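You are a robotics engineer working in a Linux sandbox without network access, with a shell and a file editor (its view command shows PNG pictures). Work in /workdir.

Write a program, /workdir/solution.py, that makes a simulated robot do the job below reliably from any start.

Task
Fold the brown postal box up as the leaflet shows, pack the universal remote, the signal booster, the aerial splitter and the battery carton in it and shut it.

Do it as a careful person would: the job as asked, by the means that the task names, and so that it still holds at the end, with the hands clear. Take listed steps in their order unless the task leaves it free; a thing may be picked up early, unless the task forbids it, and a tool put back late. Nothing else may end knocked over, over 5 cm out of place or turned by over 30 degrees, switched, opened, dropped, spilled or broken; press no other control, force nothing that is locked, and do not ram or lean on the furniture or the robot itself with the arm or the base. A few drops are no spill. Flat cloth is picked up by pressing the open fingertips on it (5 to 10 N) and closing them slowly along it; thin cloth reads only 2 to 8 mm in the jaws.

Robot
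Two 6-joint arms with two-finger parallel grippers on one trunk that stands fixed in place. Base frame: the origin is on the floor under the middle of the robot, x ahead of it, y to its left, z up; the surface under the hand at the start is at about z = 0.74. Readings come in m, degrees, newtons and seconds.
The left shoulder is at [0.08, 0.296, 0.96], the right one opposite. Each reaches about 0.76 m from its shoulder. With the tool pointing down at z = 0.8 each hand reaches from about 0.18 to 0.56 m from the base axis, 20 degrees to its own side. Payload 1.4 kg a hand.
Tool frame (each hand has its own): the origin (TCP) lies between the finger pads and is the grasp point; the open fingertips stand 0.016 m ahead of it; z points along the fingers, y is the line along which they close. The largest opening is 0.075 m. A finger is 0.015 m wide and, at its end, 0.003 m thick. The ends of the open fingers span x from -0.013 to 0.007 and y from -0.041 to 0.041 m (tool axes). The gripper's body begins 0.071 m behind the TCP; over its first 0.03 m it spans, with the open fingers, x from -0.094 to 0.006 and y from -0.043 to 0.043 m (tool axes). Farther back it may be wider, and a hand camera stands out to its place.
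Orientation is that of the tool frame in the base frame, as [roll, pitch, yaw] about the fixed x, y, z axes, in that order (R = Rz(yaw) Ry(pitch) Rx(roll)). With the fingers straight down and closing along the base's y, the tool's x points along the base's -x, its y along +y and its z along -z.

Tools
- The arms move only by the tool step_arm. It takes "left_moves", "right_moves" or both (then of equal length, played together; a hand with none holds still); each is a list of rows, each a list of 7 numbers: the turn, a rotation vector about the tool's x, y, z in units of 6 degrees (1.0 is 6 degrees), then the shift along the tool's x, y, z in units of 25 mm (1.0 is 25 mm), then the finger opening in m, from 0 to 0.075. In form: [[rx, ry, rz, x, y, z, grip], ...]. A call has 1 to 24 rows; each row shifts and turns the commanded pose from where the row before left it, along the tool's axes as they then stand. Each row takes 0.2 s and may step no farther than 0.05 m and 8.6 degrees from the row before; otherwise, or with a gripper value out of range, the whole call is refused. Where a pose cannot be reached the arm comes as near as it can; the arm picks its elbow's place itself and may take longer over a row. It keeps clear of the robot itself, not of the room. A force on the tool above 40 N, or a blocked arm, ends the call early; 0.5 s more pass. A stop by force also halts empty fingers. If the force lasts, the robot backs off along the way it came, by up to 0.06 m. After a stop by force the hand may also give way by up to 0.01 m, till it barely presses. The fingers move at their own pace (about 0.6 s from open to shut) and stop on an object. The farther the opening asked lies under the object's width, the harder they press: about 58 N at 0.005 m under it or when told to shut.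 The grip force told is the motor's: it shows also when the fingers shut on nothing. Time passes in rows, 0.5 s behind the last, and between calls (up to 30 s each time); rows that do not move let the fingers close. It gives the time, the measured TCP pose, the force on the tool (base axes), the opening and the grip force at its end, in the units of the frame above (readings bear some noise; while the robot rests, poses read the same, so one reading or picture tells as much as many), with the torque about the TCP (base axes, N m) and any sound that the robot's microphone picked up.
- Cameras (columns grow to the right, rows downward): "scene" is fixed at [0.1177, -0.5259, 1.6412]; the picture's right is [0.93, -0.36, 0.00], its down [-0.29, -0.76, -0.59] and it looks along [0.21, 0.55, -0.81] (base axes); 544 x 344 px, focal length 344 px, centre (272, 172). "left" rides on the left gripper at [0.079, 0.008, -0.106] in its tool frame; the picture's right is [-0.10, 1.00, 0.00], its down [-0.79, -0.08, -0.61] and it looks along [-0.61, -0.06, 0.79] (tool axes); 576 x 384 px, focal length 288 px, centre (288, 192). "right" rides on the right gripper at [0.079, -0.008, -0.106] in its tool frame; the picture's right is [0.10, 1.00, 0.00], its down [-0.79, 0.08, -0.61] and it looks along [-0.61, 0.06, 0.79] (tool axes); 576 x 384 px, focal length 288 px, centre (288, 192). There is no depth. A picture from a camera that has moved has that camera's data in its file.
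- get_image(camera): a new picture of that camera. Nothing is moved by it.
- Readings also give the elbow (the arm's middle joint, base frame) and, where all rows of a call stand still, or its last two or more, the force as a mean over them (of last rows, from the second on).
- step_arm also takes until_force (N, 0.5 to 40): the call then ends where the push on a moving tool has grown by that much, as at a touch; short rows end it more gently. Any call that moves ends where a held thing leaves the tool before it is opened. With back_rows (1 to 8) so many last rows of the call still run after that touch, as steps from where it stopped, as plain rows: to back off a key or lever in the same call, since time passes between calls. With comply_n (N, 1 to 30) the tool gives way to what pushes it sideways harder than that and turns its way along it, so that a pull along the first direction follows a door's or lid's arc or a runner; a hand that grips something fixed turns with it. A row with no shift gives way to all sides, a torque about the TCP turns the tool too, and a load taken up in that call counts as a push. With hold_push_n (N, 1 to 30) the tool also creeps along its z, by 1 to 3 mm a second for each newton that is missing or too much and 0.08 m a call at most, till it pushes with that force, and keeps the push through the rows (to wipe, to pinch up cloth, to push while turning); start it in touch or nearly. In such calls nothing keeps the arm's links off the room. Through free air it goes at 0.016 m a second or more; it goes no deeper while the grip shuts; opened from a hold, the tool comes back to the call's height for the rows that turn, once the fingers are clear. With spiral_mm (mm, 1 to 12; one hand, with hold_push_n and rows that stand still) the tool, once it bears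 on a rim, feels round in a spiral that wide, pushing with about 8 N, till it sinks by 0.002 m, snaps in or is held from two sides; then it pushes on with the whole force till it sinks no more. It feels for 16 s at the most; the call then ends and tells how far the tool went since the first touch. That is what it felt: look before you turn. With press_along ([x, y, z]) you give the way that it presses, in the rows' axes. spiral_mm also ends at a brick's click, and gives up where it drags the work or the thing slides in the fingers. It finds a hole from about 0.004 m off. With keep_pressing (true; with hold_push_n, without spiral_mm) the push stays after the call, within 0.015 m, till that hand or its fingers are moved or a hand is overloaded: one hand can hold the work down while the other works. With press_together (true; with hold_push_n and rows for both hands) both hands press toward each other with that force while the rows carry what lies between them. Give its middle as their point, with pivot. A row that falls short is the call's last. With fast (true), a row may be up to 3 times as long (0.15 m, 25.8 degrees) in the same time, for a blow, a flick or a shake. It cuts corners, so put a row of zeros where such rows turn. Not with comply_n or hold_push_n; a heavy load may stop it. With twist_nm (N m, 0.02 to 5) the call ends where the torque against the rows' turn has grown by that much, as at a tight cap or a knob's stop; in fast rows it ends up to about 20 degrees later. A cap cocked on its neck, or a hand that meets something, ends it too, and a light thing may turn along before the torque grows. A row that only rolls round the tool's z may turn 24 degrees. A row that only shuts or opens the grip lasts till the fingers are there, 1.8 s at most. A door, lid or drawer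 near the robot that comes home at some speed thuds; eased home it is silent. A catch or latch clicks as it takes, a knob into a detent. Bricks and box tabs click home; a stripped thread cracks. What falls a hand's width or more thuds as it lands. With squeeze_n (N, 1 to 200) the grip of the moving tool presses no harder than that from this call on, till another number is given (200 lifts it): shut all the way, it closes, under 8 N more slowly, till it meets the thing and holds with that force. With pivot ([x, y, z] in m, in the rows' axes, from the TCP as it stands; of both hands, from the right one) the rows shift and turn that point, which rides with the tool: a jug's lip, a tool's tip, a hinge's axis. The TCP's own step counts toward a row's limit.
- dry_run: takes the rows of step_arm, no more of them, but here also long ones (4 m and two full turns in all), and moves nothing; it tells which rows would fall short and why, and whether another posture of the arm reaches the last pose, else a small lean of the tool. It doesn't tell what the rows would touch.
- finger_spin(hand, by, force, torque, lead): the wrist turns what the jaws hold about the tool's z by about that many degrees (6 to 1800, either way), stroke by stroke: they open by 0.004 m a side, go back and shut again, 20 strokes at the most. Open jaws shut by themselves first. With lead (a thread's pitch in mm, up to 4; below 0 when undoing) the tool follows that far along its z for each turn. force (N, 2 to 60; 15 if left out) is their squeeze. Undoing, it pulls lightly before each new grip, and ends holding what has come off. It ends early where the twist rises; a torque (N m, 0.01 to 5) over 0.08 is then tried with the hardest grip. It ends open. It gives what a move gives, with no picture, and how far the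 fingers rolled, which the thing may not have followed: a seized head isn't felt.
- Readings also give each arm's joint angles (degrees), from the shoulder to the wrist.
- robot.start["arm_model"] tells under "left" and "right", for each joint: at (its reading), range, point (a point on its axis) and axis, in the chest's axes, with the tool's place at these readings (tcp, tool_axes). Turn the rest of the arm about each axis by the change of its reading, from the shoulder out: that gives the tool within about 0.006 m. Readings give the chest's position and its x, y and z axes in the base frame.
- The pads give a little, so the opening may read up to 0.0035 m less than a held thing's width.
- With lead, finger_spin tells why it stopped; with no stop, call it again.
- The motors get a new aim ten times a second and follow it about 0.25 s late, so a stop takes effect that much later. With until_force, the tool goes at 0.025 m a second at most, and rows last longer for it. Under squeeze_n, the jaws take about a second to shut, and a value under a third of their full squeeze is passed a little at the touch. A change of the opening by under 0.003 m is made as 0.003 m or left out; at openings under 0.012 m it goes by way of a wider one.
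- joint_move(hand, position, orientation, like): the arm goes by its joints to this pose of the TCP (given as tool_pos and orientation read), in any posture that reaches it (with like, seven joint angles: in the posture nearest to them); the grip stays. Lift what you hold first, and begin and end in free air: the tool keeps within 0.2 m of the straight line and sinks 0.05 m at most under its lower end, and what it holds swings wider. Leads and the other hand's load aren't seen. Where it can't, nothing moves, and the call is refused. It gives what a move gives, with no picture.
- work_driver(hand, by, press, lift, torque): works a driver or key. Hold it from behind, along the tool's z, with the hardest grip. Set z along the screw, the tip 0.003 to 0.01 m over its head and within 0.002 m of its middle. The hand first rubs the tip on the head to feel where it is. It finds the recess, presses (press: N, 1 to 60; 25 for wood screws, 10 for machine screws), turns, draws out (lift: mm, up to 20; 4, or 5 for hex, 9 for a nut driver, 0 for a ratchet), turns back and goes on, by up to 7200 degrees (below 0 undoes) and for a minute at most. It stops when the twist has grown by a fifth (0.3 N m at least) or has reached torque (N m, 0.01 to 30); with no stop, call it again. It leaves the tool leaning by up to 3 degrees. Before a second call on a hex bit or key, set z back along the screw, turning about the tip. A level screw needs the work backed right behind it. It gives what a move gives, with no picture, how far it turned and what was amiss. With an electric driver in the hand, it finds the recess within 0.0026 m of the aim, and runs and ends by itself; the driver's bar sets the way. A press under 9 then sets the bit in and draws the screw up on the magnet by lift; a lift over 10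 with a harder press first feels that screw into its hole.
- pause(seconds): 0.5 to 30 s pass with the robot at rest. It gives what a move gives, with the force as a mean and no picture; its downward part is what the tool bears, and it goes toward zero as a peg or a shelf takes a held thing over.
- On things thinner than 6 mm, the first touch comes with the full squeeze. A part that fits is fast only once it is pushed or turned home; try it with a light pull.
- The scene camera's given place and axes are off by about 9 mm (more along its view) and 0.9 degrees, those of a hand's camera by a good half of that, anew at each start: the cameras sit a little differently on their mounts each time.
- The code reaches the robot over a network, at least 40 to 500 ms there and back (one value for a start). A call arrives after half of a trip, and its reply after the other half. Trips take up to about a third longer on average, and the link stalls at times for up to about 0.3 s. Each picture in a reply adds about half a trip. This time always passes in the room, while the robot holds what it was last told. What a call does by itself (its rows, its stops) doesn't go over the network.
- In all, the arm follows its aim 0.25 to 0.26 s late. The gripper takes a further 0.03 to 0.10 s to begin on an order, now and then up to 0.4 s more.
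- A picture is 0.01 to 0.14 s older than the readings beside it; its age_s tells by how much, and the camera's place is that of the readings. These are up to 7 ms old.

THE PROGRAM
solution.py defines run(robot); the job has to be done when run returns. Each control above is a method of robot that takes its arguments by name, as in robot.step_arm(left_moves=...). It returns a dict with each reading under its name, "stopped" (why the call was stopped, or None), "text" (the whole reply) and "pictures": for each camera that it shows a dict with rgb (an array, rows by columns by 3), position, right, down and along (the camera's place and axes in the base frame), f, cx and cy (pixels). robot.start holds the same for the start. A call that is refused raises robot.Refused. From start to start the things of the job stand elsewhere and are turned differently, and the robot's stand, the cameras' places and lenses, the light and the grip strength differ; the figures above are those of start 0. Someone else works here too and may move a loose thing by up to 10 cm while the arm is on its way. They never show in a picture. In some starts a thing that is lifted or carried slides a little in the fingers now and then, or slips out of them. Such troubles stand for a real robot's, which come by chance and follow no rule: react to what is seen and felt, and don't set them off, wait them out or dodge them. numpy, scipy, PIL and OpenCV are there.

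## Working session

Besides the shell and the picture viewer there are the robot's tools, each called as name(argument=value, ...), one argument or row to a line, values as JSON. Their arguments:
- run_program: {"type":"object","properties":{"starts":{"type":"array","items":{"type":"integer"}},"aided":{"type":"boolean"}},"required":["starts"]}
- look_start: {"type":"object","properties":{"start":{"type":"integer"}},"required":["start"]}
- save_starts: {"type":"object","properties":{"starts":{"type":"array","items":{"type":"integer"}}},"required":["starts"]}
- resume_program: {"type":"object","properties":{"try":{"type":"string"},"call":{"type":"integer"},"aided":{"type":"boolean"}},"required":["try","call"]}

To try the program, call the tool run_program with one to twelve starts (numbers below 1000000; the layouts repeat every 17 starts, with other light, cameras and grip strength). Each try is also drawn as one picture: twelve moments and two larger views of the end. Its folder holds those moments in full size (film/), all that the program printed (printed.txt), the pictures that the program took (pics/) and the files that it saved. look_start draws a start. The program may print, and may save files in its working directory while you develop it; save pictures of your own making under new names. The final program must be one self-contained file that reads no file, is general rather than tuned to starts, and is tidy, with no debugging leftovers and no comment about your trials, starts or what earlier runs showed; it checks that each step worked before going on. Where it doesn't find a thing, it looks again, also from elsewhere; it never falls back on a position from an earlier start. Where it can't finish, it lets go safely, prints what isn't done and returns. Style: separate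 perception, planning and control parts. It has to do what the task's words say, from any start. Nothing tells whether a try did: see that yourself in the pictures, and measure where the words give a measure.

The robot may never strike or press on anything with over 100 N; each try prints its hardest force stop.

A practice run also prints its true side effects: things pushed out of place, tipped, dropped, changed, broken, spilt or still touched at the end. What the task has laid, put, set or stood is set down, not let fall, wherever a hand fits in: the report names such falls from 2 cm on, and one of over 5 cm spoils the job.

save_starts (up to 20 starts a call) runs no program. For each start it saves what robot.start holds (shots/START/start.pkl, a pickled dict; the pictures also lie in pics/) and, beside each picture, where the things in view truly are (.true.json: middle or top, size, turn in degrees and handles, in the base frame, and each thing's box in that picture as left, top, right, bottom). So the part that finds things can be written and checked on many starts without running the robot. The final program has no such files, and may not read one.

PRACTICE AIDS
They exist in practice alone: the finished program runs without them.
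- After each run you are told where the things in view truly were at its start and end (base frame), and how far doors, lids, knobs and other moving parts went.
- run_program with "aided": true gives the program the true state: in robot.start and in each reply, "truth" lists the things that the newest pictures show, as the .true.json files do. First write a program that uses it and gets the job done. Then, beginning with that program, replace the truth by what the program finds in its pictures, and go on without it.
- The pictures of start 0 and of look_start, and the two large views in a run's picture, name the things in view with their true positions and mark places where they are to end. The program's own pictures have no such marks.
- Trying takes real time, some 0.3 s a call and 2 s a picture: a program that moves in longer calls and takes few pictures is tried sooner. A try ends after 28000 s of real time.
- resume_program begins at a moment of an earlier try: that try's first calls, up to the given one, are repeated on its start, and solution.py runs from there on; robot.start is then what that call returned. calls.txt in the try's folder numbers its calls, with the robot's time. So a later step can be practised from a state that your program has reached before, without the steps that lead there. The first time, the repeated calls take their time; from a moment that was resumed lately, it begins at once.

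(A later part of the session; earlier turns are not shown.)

run_program(
  starts=[35,48,49,50,51,52,53,54,55,56],
  aided=true,
)

```text
start 35: the program ran to its end; ended at 795 s after 434 calls; force stops 0; side effects: none; picture: runs/068_start35/film.png
truly, at the start (base frame, m): brown postal box middle [0.376, 0.072, 0.741], turned 159.0 degrees; universal remote middle [0.28, 0.308, 0.749], turned 118.0 degrees; brown postal box inside top [0.375, 0.07, 0.743], turned 159.0 degrees; signal booster middle [0.454, -0.416, 0.751], turned 97.0 degrees; aerial splitter middle [0.278, -0.353, 0.748], turned 133.0 degrees; battery carton middle [0.478, 0.362, 0.748], turned -97.0 degrees; brown postal box lid middle [0.301, -0.121, 0.741], turned to 0.0 degrees (shut 90.0, open 0.0); brown postal box back wall middle [0.337, -0.027, 0.741], turned to -0.0 degrees (shut 90.0, open 0.0); brown postal box left lid wing middle [0.408, -0.166, 0.741], turned to 0.0 degrees (shut 90.0, open 0.0); brown postal box left back ear middle [0.455, -0.072, 0.741], turned to 0.0 degrees (shut 90.0, open 0.0); brown postal box right lid wing middle [0.192, -0.082, 0.741], turned to 0.0 degrees (shut 90.0, open 0.0); brown postal box lid flap middle [0.266, -0.211, 0.741], turned to 0.0 degrees (shut 90.0, open 0.0); brown postal box right side middle [0.258, 0.118, 0.741], turned to 0.0 degrees (shut 90.0, open 0.0); brown postal box right back ear middle [0.22, 0.019, 0.741], turned to 0.0 degrees (shut 90.0, open 0.0); brown postal box right front ear middle [0.297, 0.218, 0.741], turned to -0.0 degrees (shut 90.0, open 0.0); brown postal box front wall middle [0.414, 0.171, 0.741], turned to -0.0 degrees (shut 90.0, open 0.0)
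truly, at the end (base frame, m): brown postal box middle [0.398, 0.048, 0.741], turned 179.0 degrees; universal remote middle [0.406, 0.077, 0.752], turned 89.0 degrees; brown postal box inside top [0.398, 0.046, 0.743], turned 179.0 degrees; battery carton middle [0.381, 0.019, 0.751], turned 179.0 degrees; brown postal box wall top middle [0.4, 0.126, 0.79], turned to 90.9 degrees (shut 90.0, open 0.0); brown postal box front wall middle [0.4, 0.129, 0.766], turned to 89.4 degrees (shut 90.0, open 0.0); brown postal box lid flap middle [0.399, 0.118, 0.768], turned to 87.6 degrees (shut 90.0, open 0.0); brown postal box right side middle [0.297, 0.049, 0.766], turned to 89.4 degrees (shut 90.0, open 0.0); brown postal box right lid wing middle [0.301, 0.046, 0.771], turned to 89.6 degrees (shut 90.0, open 0.0); brown postal box back wall middle [0.397, -0.035, 0.766], turned to 88.4 degrees (shut 90.0, open 0.0); brown postal box lid middle [0.398, 0.041, 0.79], turned to 92.3 degrees (shut 90.0, open 0.0); brown postal box left side middle [0.5, 0.046, 0.766], turned to 89.3 degrees (shut 90.0, open 0.0)
truly, parts that move: brown postal box lid turns from 90 (shut) to 0 (open) degrees: 0 at the start, 0 to 92.3 on the way, 92.3 at the end; brown postal box back wall turns from 90 (shut) to 0 (open) degrees: -0 at the start, -0.1 to 90.5 on the way, 88.4 at the end; brown postal box left lid wing turns from 90 (shut) to 0 (open) degrees: 0 at the start, 0 to 171.2 on the way, 95.2 at the end; brown postal box left back ear turns from 90 (shut) to 0 (open) degrees: 0 at the start, -43.5 to 165.6 on the way, 89.5 at the end; brown postal box right lid wing turns from 90 (shut) to 0 (open) degrees: 0 at the start, 0 to 162.4 on the way, 89.6 at the end; brown postal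 box lid flap turns from 90 (shut) to 0 (open) degrees: 0 at the start, 0 to 123.2 on the way, 87.6 at the end; brown postal box right side turns from 90 (shut) to 0 (open) degrees: 0 at the start, 0 to 156.6 on the way, 89.4 at the end; brown postal box right back ear turns from 90 (shut) to 0 (open) degrees: 0 at the start, -64.2 to 162 on the way, 89.5 at the end
OK 16 [] flap=88 fear+=90 inner=88 rim=91 wing-=95 front=89 lid=92 side+=89 wing+=90 bear-=90 back=88 bear+=90 side-=89 fear-=90

start 48: the program ran to its end; ended at 782 s after 440 calls; force stops 0; side effects: none; picture: runs/068_start48/film.png
truly, at the start (base frame, m): brown postal box middle [0.422, -0.027, 0.741], turned 158.0 degrees; universal remote middle [0.444, 0.287, 0.749], turned -119.0 degrees; brown postal box inside top [0.421, -0.028, 0.743], turned 158.0 degrees; signal booster middle [0.436, -0.39, 0.751], turned 3.0 degrees; aerial splitter middle [0.388, -0.526, 0.748], turned 155.0 degrees; battery carton middle [0.574, 0.4, 0.748], turned -130.0 degrees; brown postal box right front ear middle [0.346, 0.12, 0.741], turned to -0.0 degrees (shut 90.0, open 0.0); brown postal box lid middle [0.343, -0.219, 0.741], turned to -0.0 degrees (shut 90.0, open 0.0); brown postal box back wall middle [0.382, -0.125, 0.741], turned to -0.0 degrees (shut 90.0, open 0.0); brown postal box right side middle [0.305, 0.021, 0.741], turned to 0.0 degrees (shut 90.0, open 0.0); brown postal box right lid wing middle [0.235, -0.178, 0.741], turned to 0.0 degrees (shut 90.0, open 0.0); brown postal box left lid wing middle [0.45, -0.265, 0.741], turned to 0.0 degrees (shut 90.0, open 0.0); brown postal box lid flap middle [0.307, -0.308, 0.741], turned to 0.0 degrees (shut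 90.0, open 0.0); brown postal box right back ear middle [0.265, -0.077, 0.741], turned to 0.0 degrees (shut 90.0, open 0.0); brown postal box left back ear middle [0.498, -0.172, 0.741], turned to 0.0 degrees (shut 90.0, open 0.0); brown postal box front wall middle [0.462, 0.072, 0.741], turned to -0.0 degrees (shut 90.0, open 0.0)
truly, at the end (base frame, m): brown postal box middle [0.404, 0.018, 0.741], turned -180.0 degrees; universal remote middle [0.408, 0.048, 0.752], turned -90.0 degrees; brown postal box inside top [0.404, 0.016, 0.743], turned -180.0 degrees; signal booster middle [0.453, -0.013, 0.754], turned 91.0 degrees; aerial splitter middle [0.347, -0.012, 0.751], turned -90.0 degrees; battery carton middle [0.387, -0.012, 0.751], turned -180.0 degrees; brown postal box wall top middle [0.404, 0.097, 0.79], turned to 91.3 degrees (shut 90.0, open 0.0); brown postal box front wall middle [0.404, 0.1, 0.766], turned to 89.4 degrees (shut 90.0, open 0.0); brown postal box inner wall middle [0.404, 0.093, 0.766], turned to 87.8 degrees (shut 90.0, open 0.0); brown postal box lid flap middle [0.404, 0.089, 0.764], turned to 85.7 degrees (shut 90.0, open 0.0); brown postal box back wall middle [0.405, -0.064, 0.766], turned to 88.3 degrees (shut 90.0, open 0.0); brown postal box right side middle [0.303, 0.017, 0.766], turned to 90.2 degrees (shut 90.0, open 0.0); brown postal box lid middle [0.405, 0.012, 0.787], turned to 94.1 degrees (shut 90.0, open 0.0); brown postal box left side middle [0.506, 0.019, 0.766], turned to 89.6 degrees (shut 90.0, open 0.0)
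truly, parts that move: brown postal box right front ear turns from 90 (shut) to 0 (open) degrees: -0 at the start, -68.9 to 157.9 on the way, 89.6 at the end; brown postal box lid turns from 90 (shut) to 0 (open) degrees: -0 at the start, -0 to 94.1 on the way, 94.1 at the end; brown postal box back wall turns from 90 (shut) to 0 (open) degrees: -0 at the start, -0.1 to 90.5 on the way, 88.3 at the end; brown postal box right side turns from 90 (shut) to 0 (open) degrees: 0 at the start, 0 to 158 on the way, 90.2 at the end; brown postal box right lid wing turns from 90 (shut) to 0 (open) degrees: 0 at the start, 0 to 166.6 on the way, 90.7 at the end; brown postal box left lid wing turns from 90 (shut) to 0 (open) degrees: 0 at the start, 0 to 172 on the way, 96.1 at the end; brown postal box lid flap turns from 90 (shut) to 0 (open) degrees: 0 at the start, 0 to 122.5 on the way, 85.7 at the end; brown postal box right back ear turns from 90 (shut) to 0 (open) degrees: 0 at the start, -68.8 to 161.9 on the way, 89.5 at the end
OK 16 [] flap=86 lid=94 wing+=91 wing-=96 fear+=90 back=88 bear+=90 bear-=90 inner=88 rim=91 side+=90 front=89 side-=90 fear-=90

start 49: the program ran to its end; ended at 1259 s after 656 calls; force stops 2, the hardest at 46 N; side effects: none; picture: runs/068_start49/film.png
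truly, at the start (base frame, m): brown postal box middle [0.413, 0.112, 0.741], turned 155.0 degrees; universal remote middle [0.285, 0.492, 0.749], turned -180.0 degrees; brown postal box inside top [0.412, 0.111, 0.743], turned 155.0 degrees; signal booster middle [0.303, -0.401, 0.751], turned 35.0 degrees; aerial splitter middle [0.413, -0.323, 0.748], turned -12.0 degrees; brown postal box lid middle [0.327, -0.076, 0.741], turned to 0.0 degrees (shut 90.0, open 0.0); brown postal box lid flap middle [0.286, -0.164, 0.741], turned to 0.0 degrees (shut 90.0, open 0.0); brown postal box back wall middle [0.369, 0.016, 0.741], turned to -0.0 degrees (shut 90.0, open 0.0); brown postal box right lid wing middle [0.22, -0.03, 0.741], turned to 0.0 degrees (shut 90.0, open 0.0); brown postal box left lid wing middle [0.431, -0.127, 0.741], turned to 0.0 degrees (shut 90.0, open 0.0); brown postal box right front ear middle [0.344, 0.263, 0.741], turned to -0.0 degrees (shut 90.0, open 0.0); brown postal box right side middle [0.299, 0.165, 0.741], turned to 0.0 degrees (shut 90.0, open 0.0); brown postal box front wall middle [0.458, 0.209, 0.741], turned to -0.0 degrees (shut 90.0, open 0.0); brown postal box right back ear middle [0.255, 0.069, 0.741], turned to 0.0 degrees (shut 90.0, open 0.0); brown postal box left back ear middle [0.484, -0.036, 0.741], turned to 0.0 degrees (shut 90.0, open 0.0); brown postal box wall top middle [0.469, 0.234, 0.741], turned to -0.0 degrees (shut 90.0, open 0.0)
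truly, at the end (base frame, m): brown postal box middle [0.394, 0.028, 0.741], turned 179.0 degrees; universal remote middle [0.394, 0.061, 0.752], turned 88.0 degrees; signal booster middle [0.201, -0.305, 0.751], turned 79.0 degrees; aerial splitter middle [0.426, -0.387, 0.748], turned -90.0 degrees; battery carton middle [0.373, 0.002, 0.751], turned 178.0 degrees; brown postal box lid flap middle [0.387, -0.263, 0.76], turned to 67.3 degrees (shut 90.0, open 0.0); brown postal box right lid wing middle [0.294, -0.18, 0.76], turned to 95.5 degrees (shut 90.0, open 0.0); brown postal box lid middle [0.389, -0.179, 0.742], turned to -0.0 degrees (shut 90.0, open 0.0); brown postal box wall top middle [0.396, 0.107, 0.79], turned to 92.2 degrees (shut 90.0, open 0.0); brown postal box front wall middle [0.396, 0.11, 0.766], turned to 89.4 degrees (shut 90.0, open 0.0); brown postal box inner wall middle [0.396, 0.103, 0.766], turned to 87.0 degrees (shut 90.0, open 0.0); brown postal box left lid wing middle [0.484, -0.184, 0.76], turned to 98.5 degrees (shut 90.0, open 0.0); brown postal box right back ear middle [0.318, -0.048, 0.766], turned to 90.2 degrees (shut 90.0, open 0.0); brown postal box back wall middle [0.392, -0.078, 0.742], turned to 0.0 degrees (shut 90.0, open 0.0); brown postal box left back ear middle [0.466, -0.053, 0.766], turned to 88.0 degrees (shut 90.0, open 0.0); brown postal box left side middle [0.496, 0.026, 0.766], turned to 89.9 degrees (shut 90.0, open 0.0)
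truly, parts that move: brown postal box lid turns from 90 (shut) to 0 (open) degrees: 0 at the start, 0 to 1.4 on the way, -0 at the end; brown postal box lid flap turns from 90 (shut) to 0 (open) degrees: 0 at the start, 0 to 126 on the way, 67.3 at the end; brown postal box back wall turns from 90 (shut) to 0 (open) degrees: -0 at the start, -1.7 to -0 on the way, 0 at the end; brown postal box right lid wing turns from 90 (shut) to 0 (open) degrees: 0 at the start, 0 to 167.5 on the way, 95.5 at the end; brown postal box left lid wing turns from 90 (shut) to 0 (open) degrees: 0 at the start, 0 to 172 on the way, 98.5 at the end; brown postal box right front ear turns from 90 (shut) to 0 (open) degrees: -0 at the start, -68.8 to 158.6 on the way, 89.6 at the end; brown postal box right side turns from 90 (shut) to 0 (open) degrees: 0 at the start, 0 to 158 on the way, 89.9 at the end; brown postal box front wall turns from 90 (shut) to 0 (open) degrees: -0 at the start, -0.1 to 90.5 on the way, 89.4 at the end
FAILED 14 ['[188] folding an ear in: stopped in row 19 (right hand): the force on the tool passed its limit at 46 N (the reading', '[224] folding an ear in: stopped in row 17 (right hand): the force on the tool passed its limit at 43 N (the reading', '[459] packing the signal booster: the signal booster slipped out of the fingers', '[532] packing the signal booster: cannot see the signal booster from close by', '[614] packing the signal booster: cannot find the signal booster', '[650] packing the signal booster: cannot find the signal booster']

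start 50: the program ran to its end; ended at 1016 s after 509 calls; force stops 0; side effects: wj cells was dropped, not set down; picture: runs/068_start50/film.png
truly, at the start (base frame, m): brown postal box middle [0.477, 0.02, 0.741], turned -155.0 degrees; universal remote middle [0.419, 0.284, 0.749], turned -83.0 degrees; brown postal box inside top [0.478, 0.018, 0.743], turned -155.0 degrees; signal booster middle [0.662, -0.392, 0.751], turned 103.0 degrees; aerial splitter middle [0.515, -0.357, 0.748], turned -169.0 degrees; battery carton middle [0.57, 0.285, 0.748], turned -81.0 degrees; brown postal box right front ear middle [0.317, 0.063, 0.741], turned to -0.0 degrees (shut 90.0, open 0.0); brown postal box right back ear middle [0.408, -0.13, 0.741], turned to 0.0 degrees (shut 90.0, open 0.0); brown postal box right lid wing middle [0.462, -0.22, 0.741], turned to 0.0 degrees (shut 90.0, open 0.0); brown postal box wall top middle [0.42, 0.141, 0.741], turned to -0.0 degrees (shut 90.0, open 0.0); brown postal box inner wall middle [0.408, 0.166, 0.741], turned to -0.0 degrees (shut 90.0, open 0.0); brown postal box front wall middle [0.431, 0.116, 0.741], turned to -0.0 degrees (shut 90.0, open 0.0); brown postal box right side middle [0.363, -0.034, 0.741], turned to 0.0 degrees (shut 90.0, open 0.0); brown postal box back wall middle [0.523, -0.076, 0.741], turned to -0.0 degrees (shut 90.0, open 0.0); brown postal box lid middle [0.566, -0.167, 0.741], turned to 0.0 degrees (shut 90.0, open 0.0); brown postal box lid flap middle [0.607, -0.255, 0.741], turned to 0.0 degrees (shut 90.0, open 0.0)
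truly, at the end (base frame, m): brown postal box middle [0.402, 0.053, 0.741], turned -174.0 degrees; universal remote middle [0.401, 0.081, 0.752], turned -85.0 degrees; brown postal box wall top middle [0.394, 0.131, 0.791], turned to 90.6 degrees (shut 90.0, open 0.0); brown postal box front wall middle [0.394, 0.134, 0.766], turned to 89.4 degrees (shut 90.0, open 0.0); brown postal box lid flap middle [0.395, 0.124, 0.764], turned to 88.0 degrees (shut 90.0, open 0.0); brown postal box right side middle [0.301, 0.042, 0.766], turned to 89.9 degrees (shut 90.0, open 0.0); brown postal box lid middle [0.403, 0.048, 0.787], turned to 92.3 degrees (shut 90.0, open 0.0); brown postal box back wall middle [0.411, -0.028, 0.766], turned to 90.2 degrees (shut 90.0, open 0.0); brown postal box left side middle [0.504, 0.063, 0.766], turned to 89.5 degrees (shut 90.0, open 0.0)
truly, parts that move: brown postal box right front ear turns from 90 (shut) to 0 (open) degrees: -0 at the start, -68 to 157.2 on the way, 89.6 at the end; brown postal box right back ear turns from 90 (shut) to 0 (open) degrees: 0 at the start, -68 to 164.1 on the way, 89.9 at the end; brown postal box right lid wing turns from 90 (shut) to 0 (open) degrees: 0 at the start, 0 to 165.1 on the way, 90.6 at the end; brown postal box wall top turns from 90 (shut) to 0 (open) degrees: -0 at the start, -0 to 97.6 on the way, 90.6 at the end; brown postal box inner wall turns from 90 (shut) to 0 (open) degrees: -0 at the start, -0 to 110 on the way, 88.6 at the end; brown postal box front wall turns from 90 (shut) to 0 (open) degrees: -0 at the start, -0.1 to 90.5 on the way, 89.4 at the end; brown postal box right side turns from 90 (shut) to 0 (open) degrees: 0 at the start, 0 to 157.8 on the way, 89.9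 at the end; brown postal box back wall turns from 90 (shut) to 0 (open) degrees: -0 at the start, -0.1 to 90.5 on the way, 90.2 at the end
OK 16 ["[321] folding the lid's flap: the box is not where, or not as, it was last seen"] wing+=91 inner=89 bear+=90 rim=91 front=89 fear+=90 side+=90 fear-=90 lid=92 flap=88 back=90 side-=90 bear-=90 wing-=97

start 51: the program ran to its end; ended at 929 s after 549 calls; force stops 1, the hardest at 46 N; side effects: none; picture: runs/068_start51/film.png
truly, at the start (base frame, m): brown postal box middle [0.321, 0.082, 0.741], turned -177.0 degrees; universal remote middle [0.435, 0.46, 0.749], turned -163.0 degrees; brown postal box inside top [0.321, 0.081, 0.743], turned -177.0 degrees; signal booster middle [0.614, -0.173, 0.751], turned -76.0 degrees; aerial splitter middle [0.363, -0.322, 0.748], turned 140.0 degrees; battery carton middle [0.243, 0.437, 0.748], turned -157.0 degrees; brown postal box back wall middle [0.327, -0.024, 0.741], turned to -0.0 degrees (shut 90.0, open 0.0); brown postal box right back ear middle [0.201, -0.03, 0.741], turned to 0.0 degrees (shut 90.0, open 0.0); brown postal box lid middle [0.332, -0.125, 0.741], turned to 0.0 degrees (shut 90.0, open 0.0); brown postal box right lid wing middle [0.217, -0.134, 0.741], turned to 0.0 degrees (shut 90.0, open 0.0); brown postal box right side middle [0.195, 0.075, 0.741], turned to 0.0 degrees (shut 90.0, open 0.0); brown postal box lid flap middle [0.337, -0.221, 0.741], turned to 0.0 degrees (shut 90.0, open 0.0); brown postal box inner wall middle [0.312, 0.244, 0.741], turned to -0.0 degrees (shut 90.0, open 0.0); brown postal box left back ear middle [0.452, -0.017, 0.741], turned to 0.0 degrees (shut 90.0, open 0.0); brown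 postal box wall top middle [0.314, 0.216, 0.741], turned to -0.0 degrees (shut 90.0, open 0.0); brown postal box left lid wing middle [0.448, -0.122, 0.741], turned to 0.0 degrees (shut 90.0, open 0.0)
truly, at the end (base frame, m): brown postal box middle [0.399, 0.048, 0.741], turned 179.0 degrees; universal remote middle [0.403, 0.08, 0.752], turned 90.0 degrees; brown postal box inside top [0.399, 0.046, 0.743], turned 179.0 degrees; battery carton middle [0.378, 0.02, 0.751], turned 179.0 degrees; brown postal box wall top middle [0.4, 0.126, 0.791], turned to 89.7 degrees (shut 90.0, open 0.0); brown postal box front wall middle [0.4, 0.13, 0.766], turned to 89.4 degrees (shut 90.0, open 0.0); brown postal box lid flap middle [0.4, 0.118, 0.765], turned to 86.0 degrees (shut 90.0, open 0.0); brown postal box right side middle [0.298, 0.049, 0.766], turned to 89.6 degrees (shut 90.0, open 0.0); brown postal box right lid wing middle [0.302, 0.045, 0.769], turned to 90.4 degrees (shut 90.0, open 0.0); brown postal box lid middle [0.399, 0.041, 0.788], turned to 93.9 degrees (shut 90.0, open 0.0); brown postal box back wall middle [0.398, -0.035, 0.766], turned to 88.2 degrees (shut 90.0, open 0.0); brown postal box left side middle [0.501, 0.047, 0.766], turned to 89.6 degrees (shut 90.0, open 0.0)
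truly, parts that move: brown postal box back wall turns from 90 (shut) to 0 (open) degrees: -0 at the start, -0.1 to 90.5 on the way, 88.2 at the end; brown postal box right back ear turns from 90 (shut) to 0 (open) degrees: 0 at the start, -56.2 to 164.4 on the way, 90.3 at the end; brown postal box lid turns from 90 (shut) to 0 (open) degrees: 0 at the start, 0 to 93.9 on the way, 93.9 at the end; brown postal box right lid wing turns from 90 (shut) to 0 (open) degrees: 0 at the start, 0 to 172 on the way, 90.4 at the end; brown postal box right side turns from 90 (shut) to 0 (open) degrees: 0 at the start, 0 to 154.2 on the way, 89.6 at the end; brown postal box lid flap turns from 90 (shut) to 0 (open) degrees: 0 at the start, 0 to 120.6 on the way, 86 at the end; brown postal box inner wall turns from 90 (shut) to 0 (open) degrees: -0 at the start, -0 to 110.9 on the way, 89.5 at the end; brown postal box left back ear turns from 90 (shut) to 0 (open) degrees: 0 at the start, -41.9 to 163.2 on the way, 90.3 at the end
OK 16 ["[300] folding the lid's near wing: stopped in row 12 (right hand): the force on the tool passed its limit at 46 N (t"] inner=90 rim=90 flap=86 front=89 fear+=90 fear-=90 lid=94 wing+=90 wing-=96 side+=90 side-=90 back=88 bear+=90 bear-=90

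start 52: the program ran to its end; ended at 956 s after 444 calls; force stops 0; side effects: none; picture: runs/068_start52/film.png
truly, at the start (base frame, m): brown postal box middle [0.376, 0.072, 0.741], turned 159.0 degrees; universal remote middle [0.28, 0.308, 0.749], turned 118.0 degrees; brown postal box inside top [0.375, 0.07, 0.743], turned 159.0 degrees; signal booster middle [0.454, -0.416, 0.751], turned 97.0 degrees; aerial splitter middle [0.278, -0.353, 0.748], turned 133.0 degrees; battery carton middle [0.478, 0.362, 0.748], turned -97.0 degrees; brown postal box lid middle [0.301, -0.121, 0.741], turned to 0.0 degrees (shut 90.0, open 0.0); brown postal box lid flap middle [0.266, -0.211, 0.741], turned to 0.0 degrees (shut 90.0, open 0.0); brown postal box left lid wing middle [0.408, -0.166, 0.741], turned to 0.0 degrees (shut 90.0, open 0.0); brown postal box back wall middle [0.337, -0.027, 0.741], turned to -0.0 degrees (shut 90.0, open 0.0); brown postal box right lid wing middle [0.192, -0.082, 0.741], turned to 0.0 degrees (shut 90.0, open 0.0); brown postal box left back ear middle [0.455, -0.072, 0.741], turned to 0.0 degrees (shut 90.0, open 0.0); brown postal box right back ear middle [0.22, 0.019, 0.741], turned to 0.0 degrees (shut 90.0, open 0.0); brown postal box right side middle [0.258, 0.118, 0.741], turned to 0.0 degrees (shut 90.0, open 0.0); brown postal box right front ear middle [0.297, 0.218, 0.741], turned to -0.0 degrees (shut 90.0, open 0.0); brown postal box front wall middle [0.414, 0.171, 0.741], turned to -0.0 degrees (shut 90.0, open 0.0)
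truly, at the end (base frame, m): brown postal box middle [0.395, 0.064, 0.741], turned -178.0 degrees; universal remote middle [0.4, 0.098, 0.752], turned 91.0 degrees; brown postal box inside top [0.395, 0.063, 0.743], turned -178.0 degrees; signal booster middle [0.442, 0.035, 0.754], turned 92.0 degrees; aerial splitter middle [0.334, 0.036, 0.751], turned 91.0 degrees; battery carton middle [0.379, 0.039, 0.751], turned -178.0 degrees; brown postal box wall top middle [0.393, 0.143, 0.79], turned to 91.9 degrees (shut 90.0, open 0.0); brown postal box front wall middle [0.393, 0.146, 0.766], turned to 89.4 degrees (shut 90.0, open 0.0); brown postal box lid flap middle [0.393, 0.135, 0.772], turned to 87.7 degrees (shut 90.0, open 0.0); brown postal box inner wall middle [0.393, 0.139, 0.766], turned to 87.3 degrees (shut 90.0, open 0.0); brown postal box right side middle [0.293, 0.062, 0.766], turned to 90.4 degrees (shut 90.0, open 0.0); brown postal box lid middle [0.395, 0.057, 0.791], turned to 91.8 degrees (shut 90.0, open 0.0); brown postal box back wall middle [0.397, -0.018, 0.766], turned to 87.4 degrees (shut 90.0, open 0.0); brown postal box left side middle [0.496, 0.067, 0.766], turned to 91.2 degrees (shut 90.0, open 0.0)
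truly, parts that move: brown postal box lid turns from 90 (shut) to 0 (open) degrees: 0 at the start, 0 to 91.8 on the way, 91.8 at the end; brown postal box lid flap turns from 90 (shut) to 0 (open) degrees: 0 at the start, 0 to 121.8 on the way, 87.7 at the end; brown postal box left lid wing turns from 90 (shut) to 0 (open) degrees: 0 at the start, 0 to 172 on the way, 97.6 at the end; brown postal box back wall turns from 90 (shut) to 0 (open) degrees: -0 at the start, -0.1 to 90.5 on the way, 87.4 at the end; brown postal box right lid wing turns from 90 (shut) to 0 (open) degrees: 0 at the start, 0 to 164.4 on the way, 91 at the end; brown postal box left back ear turns from 90 (shut) to 0 (open) degrees: 0 at the start, -74.8 to 165 on the way, 89.5 at the end; brown postal box right back ear turns from 90 (shut) to 0 (open) degrees: 0 at the start, -65.7 to 163.5 on the way, 89.5 at the end; brown postal box right side turns from 90 (shut) to 0 (open) degrees: 0 at the start, 0 to 157 on the way, 90.4 at the end
OK 16 [] flap=88 fear+=90 inner=87 rim=92 wing-=98 lid=92 front=89 side+=90 wing+=91 bear-=90 back=87 bear+=90 side-=91 fear-=90

start 53: the program ran to its end; ended at 963 s after 477 calls; force stops 0; side effects: none; picture: runs/068_start53/film.png
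truly, at the start (base frame, m): brown postal box middle [0.494, -0.02, 0.741], turned 163.0 degrees; universal remote middle [0.619, 0.35, 0.749], turned 53.0 degrees; brown postal box inside top [0.493, -0.021, 0.743], turned 163.0 degrees; signal booster middle [0.547, -0.428, 0.751], turned -12.0 degrees; aerial splitter middle [0.775, -0.311, 0.748], turned -102.0 degrees; battery carton middle [0.389, 0.297, 0.748], turned 36.0 degrees; brown postal box right lid wing middle [0.323, -0.188, 0.741], turned to 0.0 degrees (shut 90.0, open 0.0); brown postal box right front ear middle [0.403, 0.119, 0.741], turned to -0.0 degrees (shut 90.0, open 0.0); brown postal box right side middle [0.373, 0.016, 0.741], turned to 0.0 degrees (shut 90.0, open 0.0); brown postal box lid middle [0.435, -0.218, 0.741], turned to 0.0 degrees (shut 90.0, open 0.0); brown postal box right back ear middle [0.343, -0.085, 0.741], turned to 0.0 degrees (shut 90.0, open 0.0); brown postal box back wall middle [0.463, -0.122, 0.741], turned to -0.0 degrees (shut 90.0, open 0.0); brown postal box lid flap middle [0.407, -0.311, 0.741], turned to 0.0 degrees (shut 90.0, open 0.0); brown postal box front wall middle [0.524, 0.082, 0.741], turned to -0.0 degrees (shut 90.0, open 0.0); brown postal box left lid wing middle [0.545, -0.254, 0.741], turned to 0.0 degrees (shut 90.0, open 0.0); brown postal box wall top middle [0.532, 0.109, 0.741], turned to -0.0 degrees (shut 90.0, open 0.0)
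truly, at the end (base frame, m): brown postal box middle [0.413, 0.008, 0.741], turned -179.0 degrees; universal remote middle [0.412, 0.036, 0.752], turned 90.0 degrees; brown postal box inside top [0.413, 0.006, 0.743], turned -179.0 degrees; brown postal box wall top middle [0.412, 0.086, 0.791], turned to 89.1 degrees (shut 90.0, open 0.0); brown postal box right back ear middle [0.34, -0.072, 0.766], turned to 89.5 degrees (shut 90.0, open 0.0); brown postal box front wall middle [0.412, 0.09, 0.766], turned to 89.4 degrees (shut 90.0, open 0.0); brown postal box inner wall middle [0.412, 0.082, 0.767], turned to 90.1 degrees (shut 90.0, open 0.0); brown postal box back wall middle [0.414, -0.074, 0.766], turned to 88.5 degrees (shut 90.0, open 0.0); brown postal box lid flap middle [0.412, 0.078, 0.764], turned to 86.0 degrees (shut 90.0, open 0.0); brown postal box right side middle [0.311, 0.006, 0.766], turned to 89.6 degrees (shut 90.0, open 0.0); brown postal box right lid wing middle [0.316, 0.002, 0.768], turned to 91.3 degrees (shut 90.0, open 0.0); brown postal box lid middle [0.413, 0.001, 0.787], turned to 93.9 degrees (shut 90.0, open 0.0); brown postal box left side middle [0.515, 0.009, 0.766], turned to 89.6 degrees (shut 90.0, open 0.0)
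truly, parts that move: brown postal box right lid wing turns from 90 (shut) to 0 (open) degrees: 0 at the start, 0 to 165.9 on the way, 91.3 at the end; brown postal box right front ear turns from 90 (shut) to 0 (open) degrees: -0 at the start, -71.1 to 149.8 on the way, 89.6 at the end; brown postal box right side turns from 90 (shut) to 0 (open) degrees: 0 at the start, 0 to 158.6 on the way, 89.6 at the end; brown postal box lid turns from 90 (shut) to 0 (open) degrees: 0 at the start, 0 to 93.9 on the way, 93.9 at the end; brown postal box right back ear turns from 90 (shut) to 0 (open) degrees: 0 at the start, -71 to 164 on the way, 89.5 at the end; brown postal box back wall turns from 90 (shut) to 0 (open) degrees: -0 at the start, -0 to 90.5 on the way, 88.5 at the end; brown postal box lid flap turns from 90 (shut) to 0 (open) degrees: 0 at the start, 0 to 123.2 on the way, 86 at the end; brown postal box front wall turns from 90 (shut) to 0 (open) degrees: -0 at the start, -0.1 to 90.9 on the way, 89.4 at the end
OK 16 [] flap=86 wing+=91 lid=94 fear+=90 bear+=90 back=88 wing-=97 inner=90 side+=90 rim=89 front=89 side-=90 bear-=90 fear-=90

start 54: the program ran to its end; ended at 922 s after 536 calls; force stops 1, the hardest at 43 N; side effects: none; picture: runs/068_start54/film.png
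truly, at the start (base frame, m): brown postal box middle [0.416, -0.015, 0.741], turned 144.0 degrees; universal remote middle [0.456, 0.324, 0.749], turned 77.0 degrees; brown postal box inside top [0.415, -0.016, 0.743], turned 144.0 degrees; signal booster middle [0.535, -0.367, 0.751], turned -104.0 degrees; aerial splitter middle [0.405, -0.43, 0.748], turned 140.0 degrees; battery carton middle [0.327, 0.412, 0.748], turned -145.0 degrees; brown postal box right side middle [0.313, 0.059, 0.741], turned to 0.0 degrees (shut 90.0, open 0.0); brown postal box right front ear middle [0.377, 0.146, 0.741], turned to -0.0 degrees (shut 90.0, open 0.0); brown postal box lid middle [0.294, -0.182, 0.741], turned to -0.0 degrees (shut 90.0, open 0.0); brown postal box back wall middle [0.353, -0.101, 0.741], turned to -0.0 degrees (shut 90.0, open 0.0); brown postal box right lid wing middle [0.198, -0.117, 0.741], turned to 0.0 degrees (shut 90.0, open 0.0); brown postal box right back ear middle [0.251, -0.026, 0.741], turned to 0.0 degrees (shut 90.0, open 0.0); brown postal box front wall middle [0.478, 0.071, 0.741], turned to -0.0 degrees (shut 90.0, open 0.0); brown postal box left lid wing middle [0.385, -0.253, 0.741], turned to 0.0 degrees (shut 90.0, open 0.0); brown postal box lid flap middle [0.237, -0.26, 0.741], turned to 0.0 degrees (shut 90.0, open 0.0); brown postal box wall top middle [0.494, 0.094, 0.741], turned to -0.0 degrees (shut 90.0, open 0.0)
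truly, at the end (base frame, m): brown postal box middle [0.412, 0.04, 0.741], turned 179.0 degrees; universal remote middle [0.417, 0.069, 0.752], turned 89.0 degrees; brown postal box wall top middle [0.414, 0.118, 0.791], turned to 90.1 degrees (shut 90.0, open 0.0); brown postal box front wall middle [0.414, 0.122, 0.766], turned to 89.4 degrees (shut 90.0, open 0.0); brown postal box inner wall middle [0.413, 0.114, 0.766], turned to 89.0 degrees (shut 90.0, open 0.0); brown postal box lid flap middle [0.413, 0.11, 0.767], turned to 86.6 degrees (shut 90.0, open 0.0); brown postal box right side middle [0.311, 0.041, 0.766], turned to 90.0 degrees (shut 90.0, open 0.0); brown postal box lid middle [0.412, 0.033, 0.789], turned to 93.2 degrees (shut 90.0, open 0.0); brown postal box back wall middle [0.411, -0.043, 0.766], turned to 88.1 degrees (shut 90.0, open 0.0); brown postal box left side middle [0.514, 0.038, 0.766], turned to 89.4 degrees (shut 90.0, open 0.0)
truly, parts that move: brown postal box right side turns from 90 (shut) to 0 (open) degrees: 0 at the start, 0 to 156.9 on the way, 90 at the end; brown postal box right front ear turns from 90 (shut) to 0 (open) degrees: -0 at the start, -65.2 to 154.6 on the way, 89.6 at the end; brown postal box lid turns from 90 (shut) to 0 (open) degrees: -0 at the start, -0.1 to 93.2 on the way, 93.2 at the end; brown postal box back wall turns from 90 (shut) to 0 (open) degrees: -0 at the start, -0.1 to 90.5 on the way, 88.1 at the end; brown postal box right lid wing turns from 90 (shut) to 0 (open) degrees: 0 at the start, 0 to 164.7 on the way, 91.1 at the end; brown postal box right back ear turns from 90 (shut) to 0 (open) degrees: 0 at the start, -65.2 to 160.8 on the way, 89.5 at the end; brown postal box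 front wall turns from 90 (shut) to 0 (open) degrees: -0 at the start, -0 to 90.8 on the way, 89.4 at the end; brown postal box left lid wing turns from 90 (shut) to 0 (open) degrees: 0 at the start, 0 to 172 on the way, 96.2 at the end
OK 16 ["[314] folding the lid's near wing: stopped in row 3 (right hand): the force on the tool passed its limit at 43 N (th", '[451] packing the signal booster: the signal booster slipped out of the fingers'] flap=87 wing-=96 lid=93 fear+=90 bear-=90 back=88 wing+=91 side+=90 bear+=90 inner=89 front=89 rim=90 side-=89 fear-=90

start 55: the program ran to its end; ended at 786 s after 464 calls; force stops 0; side effects: none; picture: runs/068_start55/film.png
truly, at the start (base frame, m): brown postal box middle [0.48, 0.056, 0.741], turned 172.0 degrees; universal remote middle [0.419, 0.32, 0.749], turned 147.0 degrees; brown postal box inside top [0.48, 0.054, 0.743], turned 172.0 degrees; signal booster middle [0.597, -0.412, 0.751], turned 109.0 degrees; aerial splitter middle [0.45, -0.407, 0.748], turned 167.0 degrees; battery carton middle [0.384, 0.442, 0.748], turned -27.0 degrees; brown postal box right lid wing middle [0.336, -0.136, 0.741], turned to 0.0 degrees (shut 90.0, open 0.0); brown postal box right front ear middle [0.37, 0.18, 0.741], turned to -0.0 degrees (shut 90.0, open 0.0); brown postal box right back ear middle [0.34, -0.031, 0.741], turned to 0.0 degrees (shut 90.0, open 0.0); brown postal box right side middle [0.355, 0.073, 0.741], turned to 0.0 degrees (shut 90.0, open 0.0); brown postal box lid middle [0.451, -0.149, 0.741], turned to 0.0 degrees (shut 90.0, open 0.0); brown postal box lid flap middle [0.437, -0.245, 0.741], turned to 0.0 degrees (shut 90.0, open 0.0); brown postal box back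 wall middle [0.465, -0.049, 0.741], turned to -0.0 degrees (shut 90.0, open 0.0); brown postal box front wall middle [0.495, 0.161, 0.741], turned to -0.0 degrees (shut 90.0, open 0.0); brown postal box wall top middle [0.499, 0.189, 0.741], turned to -0.0 degrees (shut 90.0, open 0.0); brown postal box inner wall middle [0.502, 0.216, 0.741], turned to -0.0 degrees (shut 90.0, open 0.0)
truly, at the end (base frame, m): brown postal box middle [0.415, 0.002, 0.741], turned 177.0 degrees; universal remote middle [0.421, 0.03, 0.752], turned 87.0 degrees; brown postal box inside top [0.415, 0.0, 0.743], turned 177.0 degrees; battery carton middle [0.394, -0.028, 0.751], turned -3.0 degrees; brown postal box right back ear middle [0.337, -0.073, 0.766], turned to 89.4 degrees (shut 90.0, open 0.0); brown postal box wall top middle [0.419, 0.08, 0.791], turned to 89.0 degrees (shut 90.0, open 0.0); brown postal box back wall middle [0.411, -0.081, 0.766], turned to 87.5 degrees (shut 90.0, open 0.0); brown postal box front wall middle [0.419, 0.083, 0.766], turned to 89.4 degrees (shut 90.0, open 0.0); brown postal box inner wall middle [0.419, 0.076, 0.767], turned to 90.2 degrees (shut 90.0, open 0.0); brown postal box lid flap middle [0.419, 0.072, 0.767], turned to 85.9 degrees (shut 90.0, open 0.0); brown postal box right side middle [0.314, 0.007, 0.766], turned to 89.5 degrees (shut 90.0, open 0.0); brown postal box right lid wing middle [0.318, 0.002, 0.77], turned to 90.3 degrees (shut 90.0, open 0.0); brown postal box lid middle [0.415, -0.005, 0.789], turned to 93.8 degrees (shut 90.0, open 0.0); brown postal box left side middle [0.517, -0.003, 0.766], turned to 89.5 degrees (shut 90.0, open 0.0)
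truly, parts that move: brown postal box right lid wing turns from 90 (shut) to 0 (open) degrees: 0 at the start, 0 to 164.7 on the way, 90.3 at the end; brown postal box right front ear turns from 90 (shut) to 0 (open) degrees: -0 at the start, -74 to 148.2 on the way, 89.6 at the end; brown postal box right back ear turns from 90 (shut) to 0 (open) degrees: 0 at the start, -73.9 to 160.2 on the way, 89.4 at the end; brown postal box right side turns from 90 (shut) to 0 (open) degrees: 0 at the start, 0 to 159.6 on the way, 89.5 at the end; brown postal box lid turns from 90 (shut) to 0 (open) degrees: 0 at the start, 0 to 93.8 on the way, 93.8 at the end; brown postal box lid flap turns from 90 (shut) to 0 (open) degrees: 0 at the start, 0 to 119.1 on the way, 85.9 at the end; brown postal box back wall turns from 90 (shut) to 0 (open) degrees: -0 at the start, -0.1 to 90.5 on the way, 87.5 at the end; brown postal box front wall turns from 90 (shut) to 0 (open) degrees: -0 at the start, -0.1 to 91.2 on the way, 89.4 at the end
OK 16 [] flap=86 fear+=90 wing+=90 lid=94 inner=90 rim=89 side+=90 front=89 bear+=89 wing-=94 back=88 side-=90 fear-=90 bear-=89

start 56: the program ran to its end; ended at 855 s after 503 calls; force stops 0; side effects: none; picture: runs/068_start56/film.png
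truly, at the start (base frame, m): brown postal box middle [0.462, 0.126, 0.741], turned 144.0 degrees; universal remote middle [0.465, 0.396, 0.749], turned -81.0 degrees; brown postal box inside top [0.461, 0.124, 0.743], turned 144.0 degrees; signal booster middle [0.347, -0.259, 0.751], turned 83.0 degrees; aerial splitter middle [0.572, -0.387, 0.748], turned -14.0 degrees; battery carton middle [0.631, 0.328, 0.748], turned -41.0 degrees; brown postal box lid flap middle [0.282, -0.119, 0.741], turned to 0.0 degrees (shut 90.0, open 0.0); brown postal box lid middle [0.339, -0.041, 0.741], turned to -0.0 degrees (shut 90.0, open 0.0); brown postal box left lid wing middle [0.431, -0.113, 0.741], turned to 0.0 degrees (shut 90.0, open 0.0); brown postal box right lid wing middle [0.244, 0.025, 0.741], turned to 0.0 degrees (shut 90.0, open 0.0); brown postal box back wall middle [0.399, 0.04, 0.741], turned to -0.0 degrees (shut 90.0, open 0.0); brown postal box left back ear middle [0.501, -0.034, 0.741], turned to 0.0 degrees (shut 90.0, open 0.0); brown postal box right back ear middle [0.298, 0.115, 0.741], turned to 0.0 degrees (shut 90.0, open 0.0); brown postal box left side middle [0.564, 0.051, 0.741], turned to 0.0 degrees (shut 90.0, open 0.0); brown postal box right side middle [0.36, 0.2, 0.741], turned to 0.0 degrees (shut 90.0, open 0.0); brown postal box right front ear middle [0.424, 0.287, 0.741], turned to -0.0 degrees (shut 90.0, open 0.0)
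truly, at the end (base frame, m): brown postal box middle [0.376, 0.073, 0.741], turned 178.0 degrees; universal remote middle [0.383, 0.103, 0.752], turned -92.0 degrees; brown postal box inside top [0.376, 0.071, 0.743], turned 178.0 degrees; signal booster middle [0.425, 0.038, 0.754], turned 89.0 degrees; aerial splitter middle [0.309, 0.047, 0.751], turned -89.0 degrees; battery carton middle [0.356, 0.045, 0.751], turned -1.0 degrees; brown postal box wall top middle [0.379, 0.152, 0.791], turned to 90.5 degrees (shut 90.0, open 0.0); brown postal box front wall middle [0.379, 0.155, 0.766], turned to 89.4 degrees (shut 90.0, open 0.0); brown postal box inner wall middle [0.378, 0.148, 0.766], turned to 88.6 degrees (shut 90.0, open 0.0); brown postal box lid flap middle [0.378, 0.143, 0.766], turned to 85.7 degrees (shut 90.0, open 0.0); brown postal box lid middle [0.376, 0.066, 0.788], turned to 94.1 degrees (shut 90.0, open 0.0); brown postal box left side middle [0.478, 0.07, 0.766], turned to 89.5 degrees (shut 90.0, open 0.0); brown postal box back wall middle [0.374, -0.01, 0.766], turned to 87.5 degrees (shut 90.0, open 0.0)
truly, parts that move: brown postal box lid flap turns from 90 (shut) to 0 (open) degrees: 0 at the start, 0 to 122.2 on the way, 85.7 at the end; brown postal box lid turns from 90 (shut) to 0 (open) degrees: -0 at the start, -0 to 94.1 on the way, 94.1 at the end; brown postal box left lid wing turns from 90 (shut) to 0 (open) degrees: 0 at the start, 0 to 172 on the way, 95.9 at the end; brown postal box right lid wing turns from 90 (shut) to 0 (open) degrees: 0 at the start, 0 to 166.1 on the way, 91.6 at the end; brown postal box back wall turns from 90 (shut) to 0 (open) degrees: -0 at the start, -0 to 90.5 on the way, 87.5 at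 the end; brown postal box left back ear turns from 90 (shut) to 0 (open) degrees: 0 at the start, -38.6 to 162.9 on the way, 89.4 at the end; brown postal box right back ear turns from 90 (shut) to 0 (open) degrees: 0 at the start, -71.1 to 164.2 on the way, 89.4 at the end; brown postal box left side turns from 90 (shut) to 0 (open) degrees: 0 at the start, 0 to 150.2 on the way, 89.5 at the end
OK 16 [] side+=90 fear+=90 flap=86 bear+=89 wing-=96 front=89 rim=90 inner=89 lid=94 back=88 wing+=92 side-=90 bear-=89 fear-=90
```

```bash
cd /workdir && cat tmp/lg; W=190 tmp/lg 068_start49 436 500; cat runs/068_start50/printed.txt | tail -5; ls runs/068_start50
```

```text
#!/bin/bash
# lg run from to [pattern]
awk -v a=$2 -v b=$3 '{if(match($0,/\[[0-9]+\]/)){n=substr($0,RSTART+1,RLENGTH-2)+0}; if(n>=a&&n<=b)print}' /workdir/runs/$1/log.txt | grep -E "${4:-.}" | sed -E 's/\. / /g; s/\.\]/]/g; s/ +/ /g; s/\[ /[/g; s/ \]/]/g; s/boxerr/be/; s/back ear/bear/g; s/front ear/fear/g' | cut -c1-${W:-150}
 [436] SIGHT l battery carton q57.7 ov0.93 sh1.00 moved [-0.4 -0.3] err [0.8 1.5]
 [437] t906 pack/pick_up 8 l p[383.8 394.5 22.5] F[0 -0 2] o75.0 
 [438] t909 pack/pick_up 4 l p[385.5 395.5 22.2] F[-2 -1 0] o53.8 G6 
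 [439] t910 pack/pick_up 2 l p[385.5 395.4 34.8] F[0 -0 -4] o53.8 G6 
 [440] t915 put_in_box/carry 18 l p[368.4 -10.5 95.5] F[-4 4 -1] o53.8 G6 
 [441] LOOK l sup 155 ag 1 shift [0.1 0 0.6] dbox [-0.5 -0.3] be [-0.4 0] -0.3 | true bear+=90 side+=90 rim=92 inner=87 bear-=88 front=89 side-=90 fear-=90 | off {}
 [442] t919 pack/put_in_box 12 l p[367.2 -7 26.2] F[-1 2 5] o53.8 G6 
 [443] t921 put_in_box/let_go 4 l p[367.4 -8.4 24.8] F[-1 1 2] o58.8 
 [444] t922 put_in_box/let_go 1 l p[367.4 -8.4 24.7] F[-1 1 2] o58.8 
 [445] t925 pack/put_in_box 6 l p[368.9 -9.8 81.6] F[1 -0 -2] o58.8 
 [446] t926 pack/put_in_box 4 l p[368.6 -9.1 122.1] F[0 0 -3] o75.0 
 [447] SIGHT l battery carton q56.5 ov0.96 sh1.00 moved [-1.4 2] err [0.8 -0.5]
== [447] t926 13 packing the battery carton: box(390,38,-90) fear+=90 side+=90 flap=67 rim=92 front=89 inner=87 wing-=98 bear+=90 wing+=96 side-=90 fear-=90 bear-=88 mote[0.6 -33 12]/-1 rton
 [448] t928 stand_by/rise 1 l p[369.2 -8.5 121.7] F[3 -2 0] o75.0 
 [449] t932 stand_by/reach 11 l p[305.7 344.9 198.9] F[3 1 1] o75.0 
 [450] t933 locate/rise 1 r p[287.3 -352.7 199.1] F[0 -0 -0] o74.5 
 [451] t935 locate/reach 6 r p[269.4 -384.5 130.6] F[0 0 1] o74.5 
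 [452] SIGHT r signal booster q57.9 ov0.94 sh1.00 moved [1.9 -1] err [-4.4 1.1]
 [453] t938 pick_up/reach 5 r p[295.4 -390.9 107.6] F[2 -3 0] o74.5 
 [454] t940 pack/pick_up 5 r p[297.8 -390.4 63.8] F[0 -1 1] o74.5 
 [455] SIGHT r signal booster q85.1 ov0.95 sh1.00 moved [0.4 -0.5] err [-4 0.5]
 [456] t943 pack/pick_up 8 r p[298.1 -391.4 18.2] F[0 1 2] o74.5 
 [457] t946 pack/pick_up 4 r p[297.8 -392.2 18] F[-1 0 -1] o45.6 G21 
 [458] t948 pack/pick_up 2 r p[299.9 -393.4 31.6] F[1 0 -3] o45.6 G21 
 [459] t951 put_in_box/carry 18 r p[333.9 -236.2 89.7] F[-2 -1 -0] o21.6 stopped in row 8 (right hand): the held thing left the tool; the commanded pose is now the measured one 
TROUBLE packing the signal booster: the signal booster slipped out of the fingers [('put_in_box', 137), ('carry', 85), ('move', 152)]
 [460] t952 free_hands/withdraw 3 l p[304 344.7 198.7] F[-0 0 -0] o75.0 r p[333.9 -236.2 89.8] F[1 1 -1] o33.6 
 [461] t954 free_hands/withdraw 5 r p[323.8 -229.8 136.5] F[0 -1 -2] o33.6 
 [462] t956 free_hands/rise 1 l p[304 344.7 198.7] F[-1 -0 -1] o75.0 r p[327.2 -229.1 158.1] F[-0 -1 -1] o33.6 
 [463] t957 stand_by/rise 1 r p[324.3 -229.6 157.9] F[-4 -1 -2] o33.6 
 [464] t959 stand_by/reach 5 r p[287 -356.6 198.5] F[-4 1 -0] o33.6 
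 [465] ANCHOR right [-0.5 -1.2 -0.5]
 [466] t963 look_closely/look_over 11 r p[294.2 -68.7 220.6] F[-1 -1 0] o75.0 
 [467] LOOK r sup 323 ag 0 shift [0.4 0.2 1.3] dbox [-1.7 -0.1] be [-2 -0] -0.9 | true bear+=90 side+=90 wing+=96 bear-=88 rim=92 inner=87 front=89 side-=90 | off {}
 [468] t966 stand_by/rise 1 r p[295.2 -67.9 221] F[-4 -2 -1] o75.0 
 [469] t968 stand_by/reach 8 r p[285.8 -353.9 200.7] F[2 -1 1] o75.0 
 [470] t971 look_closely/look_over 11 l p[293.7 41.6 222.6] F[-3 3 -2] o75.0 
 [471] ANCHOR left [1.2 -0.6 0.8]
 [472] LOOK l sup 282 ag 0 shift [0.4 0.2 0.7] dbox [0.5 0.7] be [-1.5 0.6] -0.8 | true side+=90 rim=92 bear+=90 inner=87 front=89 flap=67 wing+=96 fear-=90 bear-=88 | off {'rim': 87}
 [473] t975 stand_by/rise 1 l p[293.6 42 222.2] F[-0 0 -1] o75.0 
 [474] t977 stand_by/reach 8 l p[300.5 341.9 199.5] F[3 1 1] o75.0 
 [475] t978 locate/rise 1 r p[286.1 -356.1 200.1] F[-4 0 -1] o75.0 
 [476] t981 locate/reach 6 r p[273.4 -388.4 131.4] F[-0 0 2] o75.0 
 [477] SIGHT r signal booster q64.1 ov0.95 sh1.00 moved [27.6 99.6] err [-5.7 -1.7]
 [478] t984 fetch/reach 9 r p[390.5 -300.2 63.7] F[-0 -0 2] o0.0 
 [479] t987 pack/fetch 9 r p[390.8 -300.5 16.8] F[0 -0 0] o0.0 
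 [480] t991 pack/fetch 15 r p[247.4 -298.3 15.8] F[-0 1 2] o0.0 
 [481] t993 pack/fetch 5 r p[269.3 -302.3 119.4] F[0 0 -2] o0.0 
 [482] t994 locate/rise 1 r p[266.7 -301.7 118.5] F[1 -0 1] o0.0 
 [483] t998 locate/reach 15 r p[277.2 -299.2 128.8] F[-3 -0 -0] o75.0 
 [484] SIGHT r signal booster none
 [485] t1000 stand_by/rise 1 r p[277.7 -299.2 128.7] F[-3 0 -0] o75.0 
 [486] t1002 stand_by/reach 3 r p[290.8 -354.6 196] F[0 -0 -1] o75.0 
 [487] t1004 search/look_around 7 l p[282.6 356 258.4] F[-3 -1 -1] o75.0 r p[265.8 -365.6 258.8] F[-1 1 -1] o75.0 
 [490] t1010 search/look_around 14 l p[285.9 258.7 258.5] F[3 -1 2] o75.0 r p[276.6 -275.1 259.4] F[3 -0 1] o75.0 
 [493] t1014 search/look_around 11 l p[309.7 302.1 194.2] F[3 0 2] o75.0 r p[296.3 -316.7 189.1] F[2 1 2] o75.0 
 [496] t1017 stand_by/rise 1 l p[309.6 302.9 194.1] F[3 0 1] o75.0 
 [497] t1018 stand_by/reach 3 l p[308.1 343.9 198.8] F[-2 -0 -0] o75.0 
 [498] t1019 locate/rise 1 r p[296.1 -316.8 188.9] F[1 -1 0] o75.0 
 [499] t1022 locate/reach 7 r p[277 -307.9 169.4] F[-1 1 -1] o75.0 
 [500] SIGHT r signal booster none
OK 16 ["[321] folding the lid's flap: the box is not where, or not as, it was last seen"] wing+=91 inner=89 bear+=90 rim=91 front=89 fear+=90 side+=90 fear-=90 lid=92 flap=88 back=90 side-=90 bear-=90 wing-=97
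calls.txt
film
film.png
log.txt
pics
printed.txt
shots.pkl
solution.py
states.pkl
```

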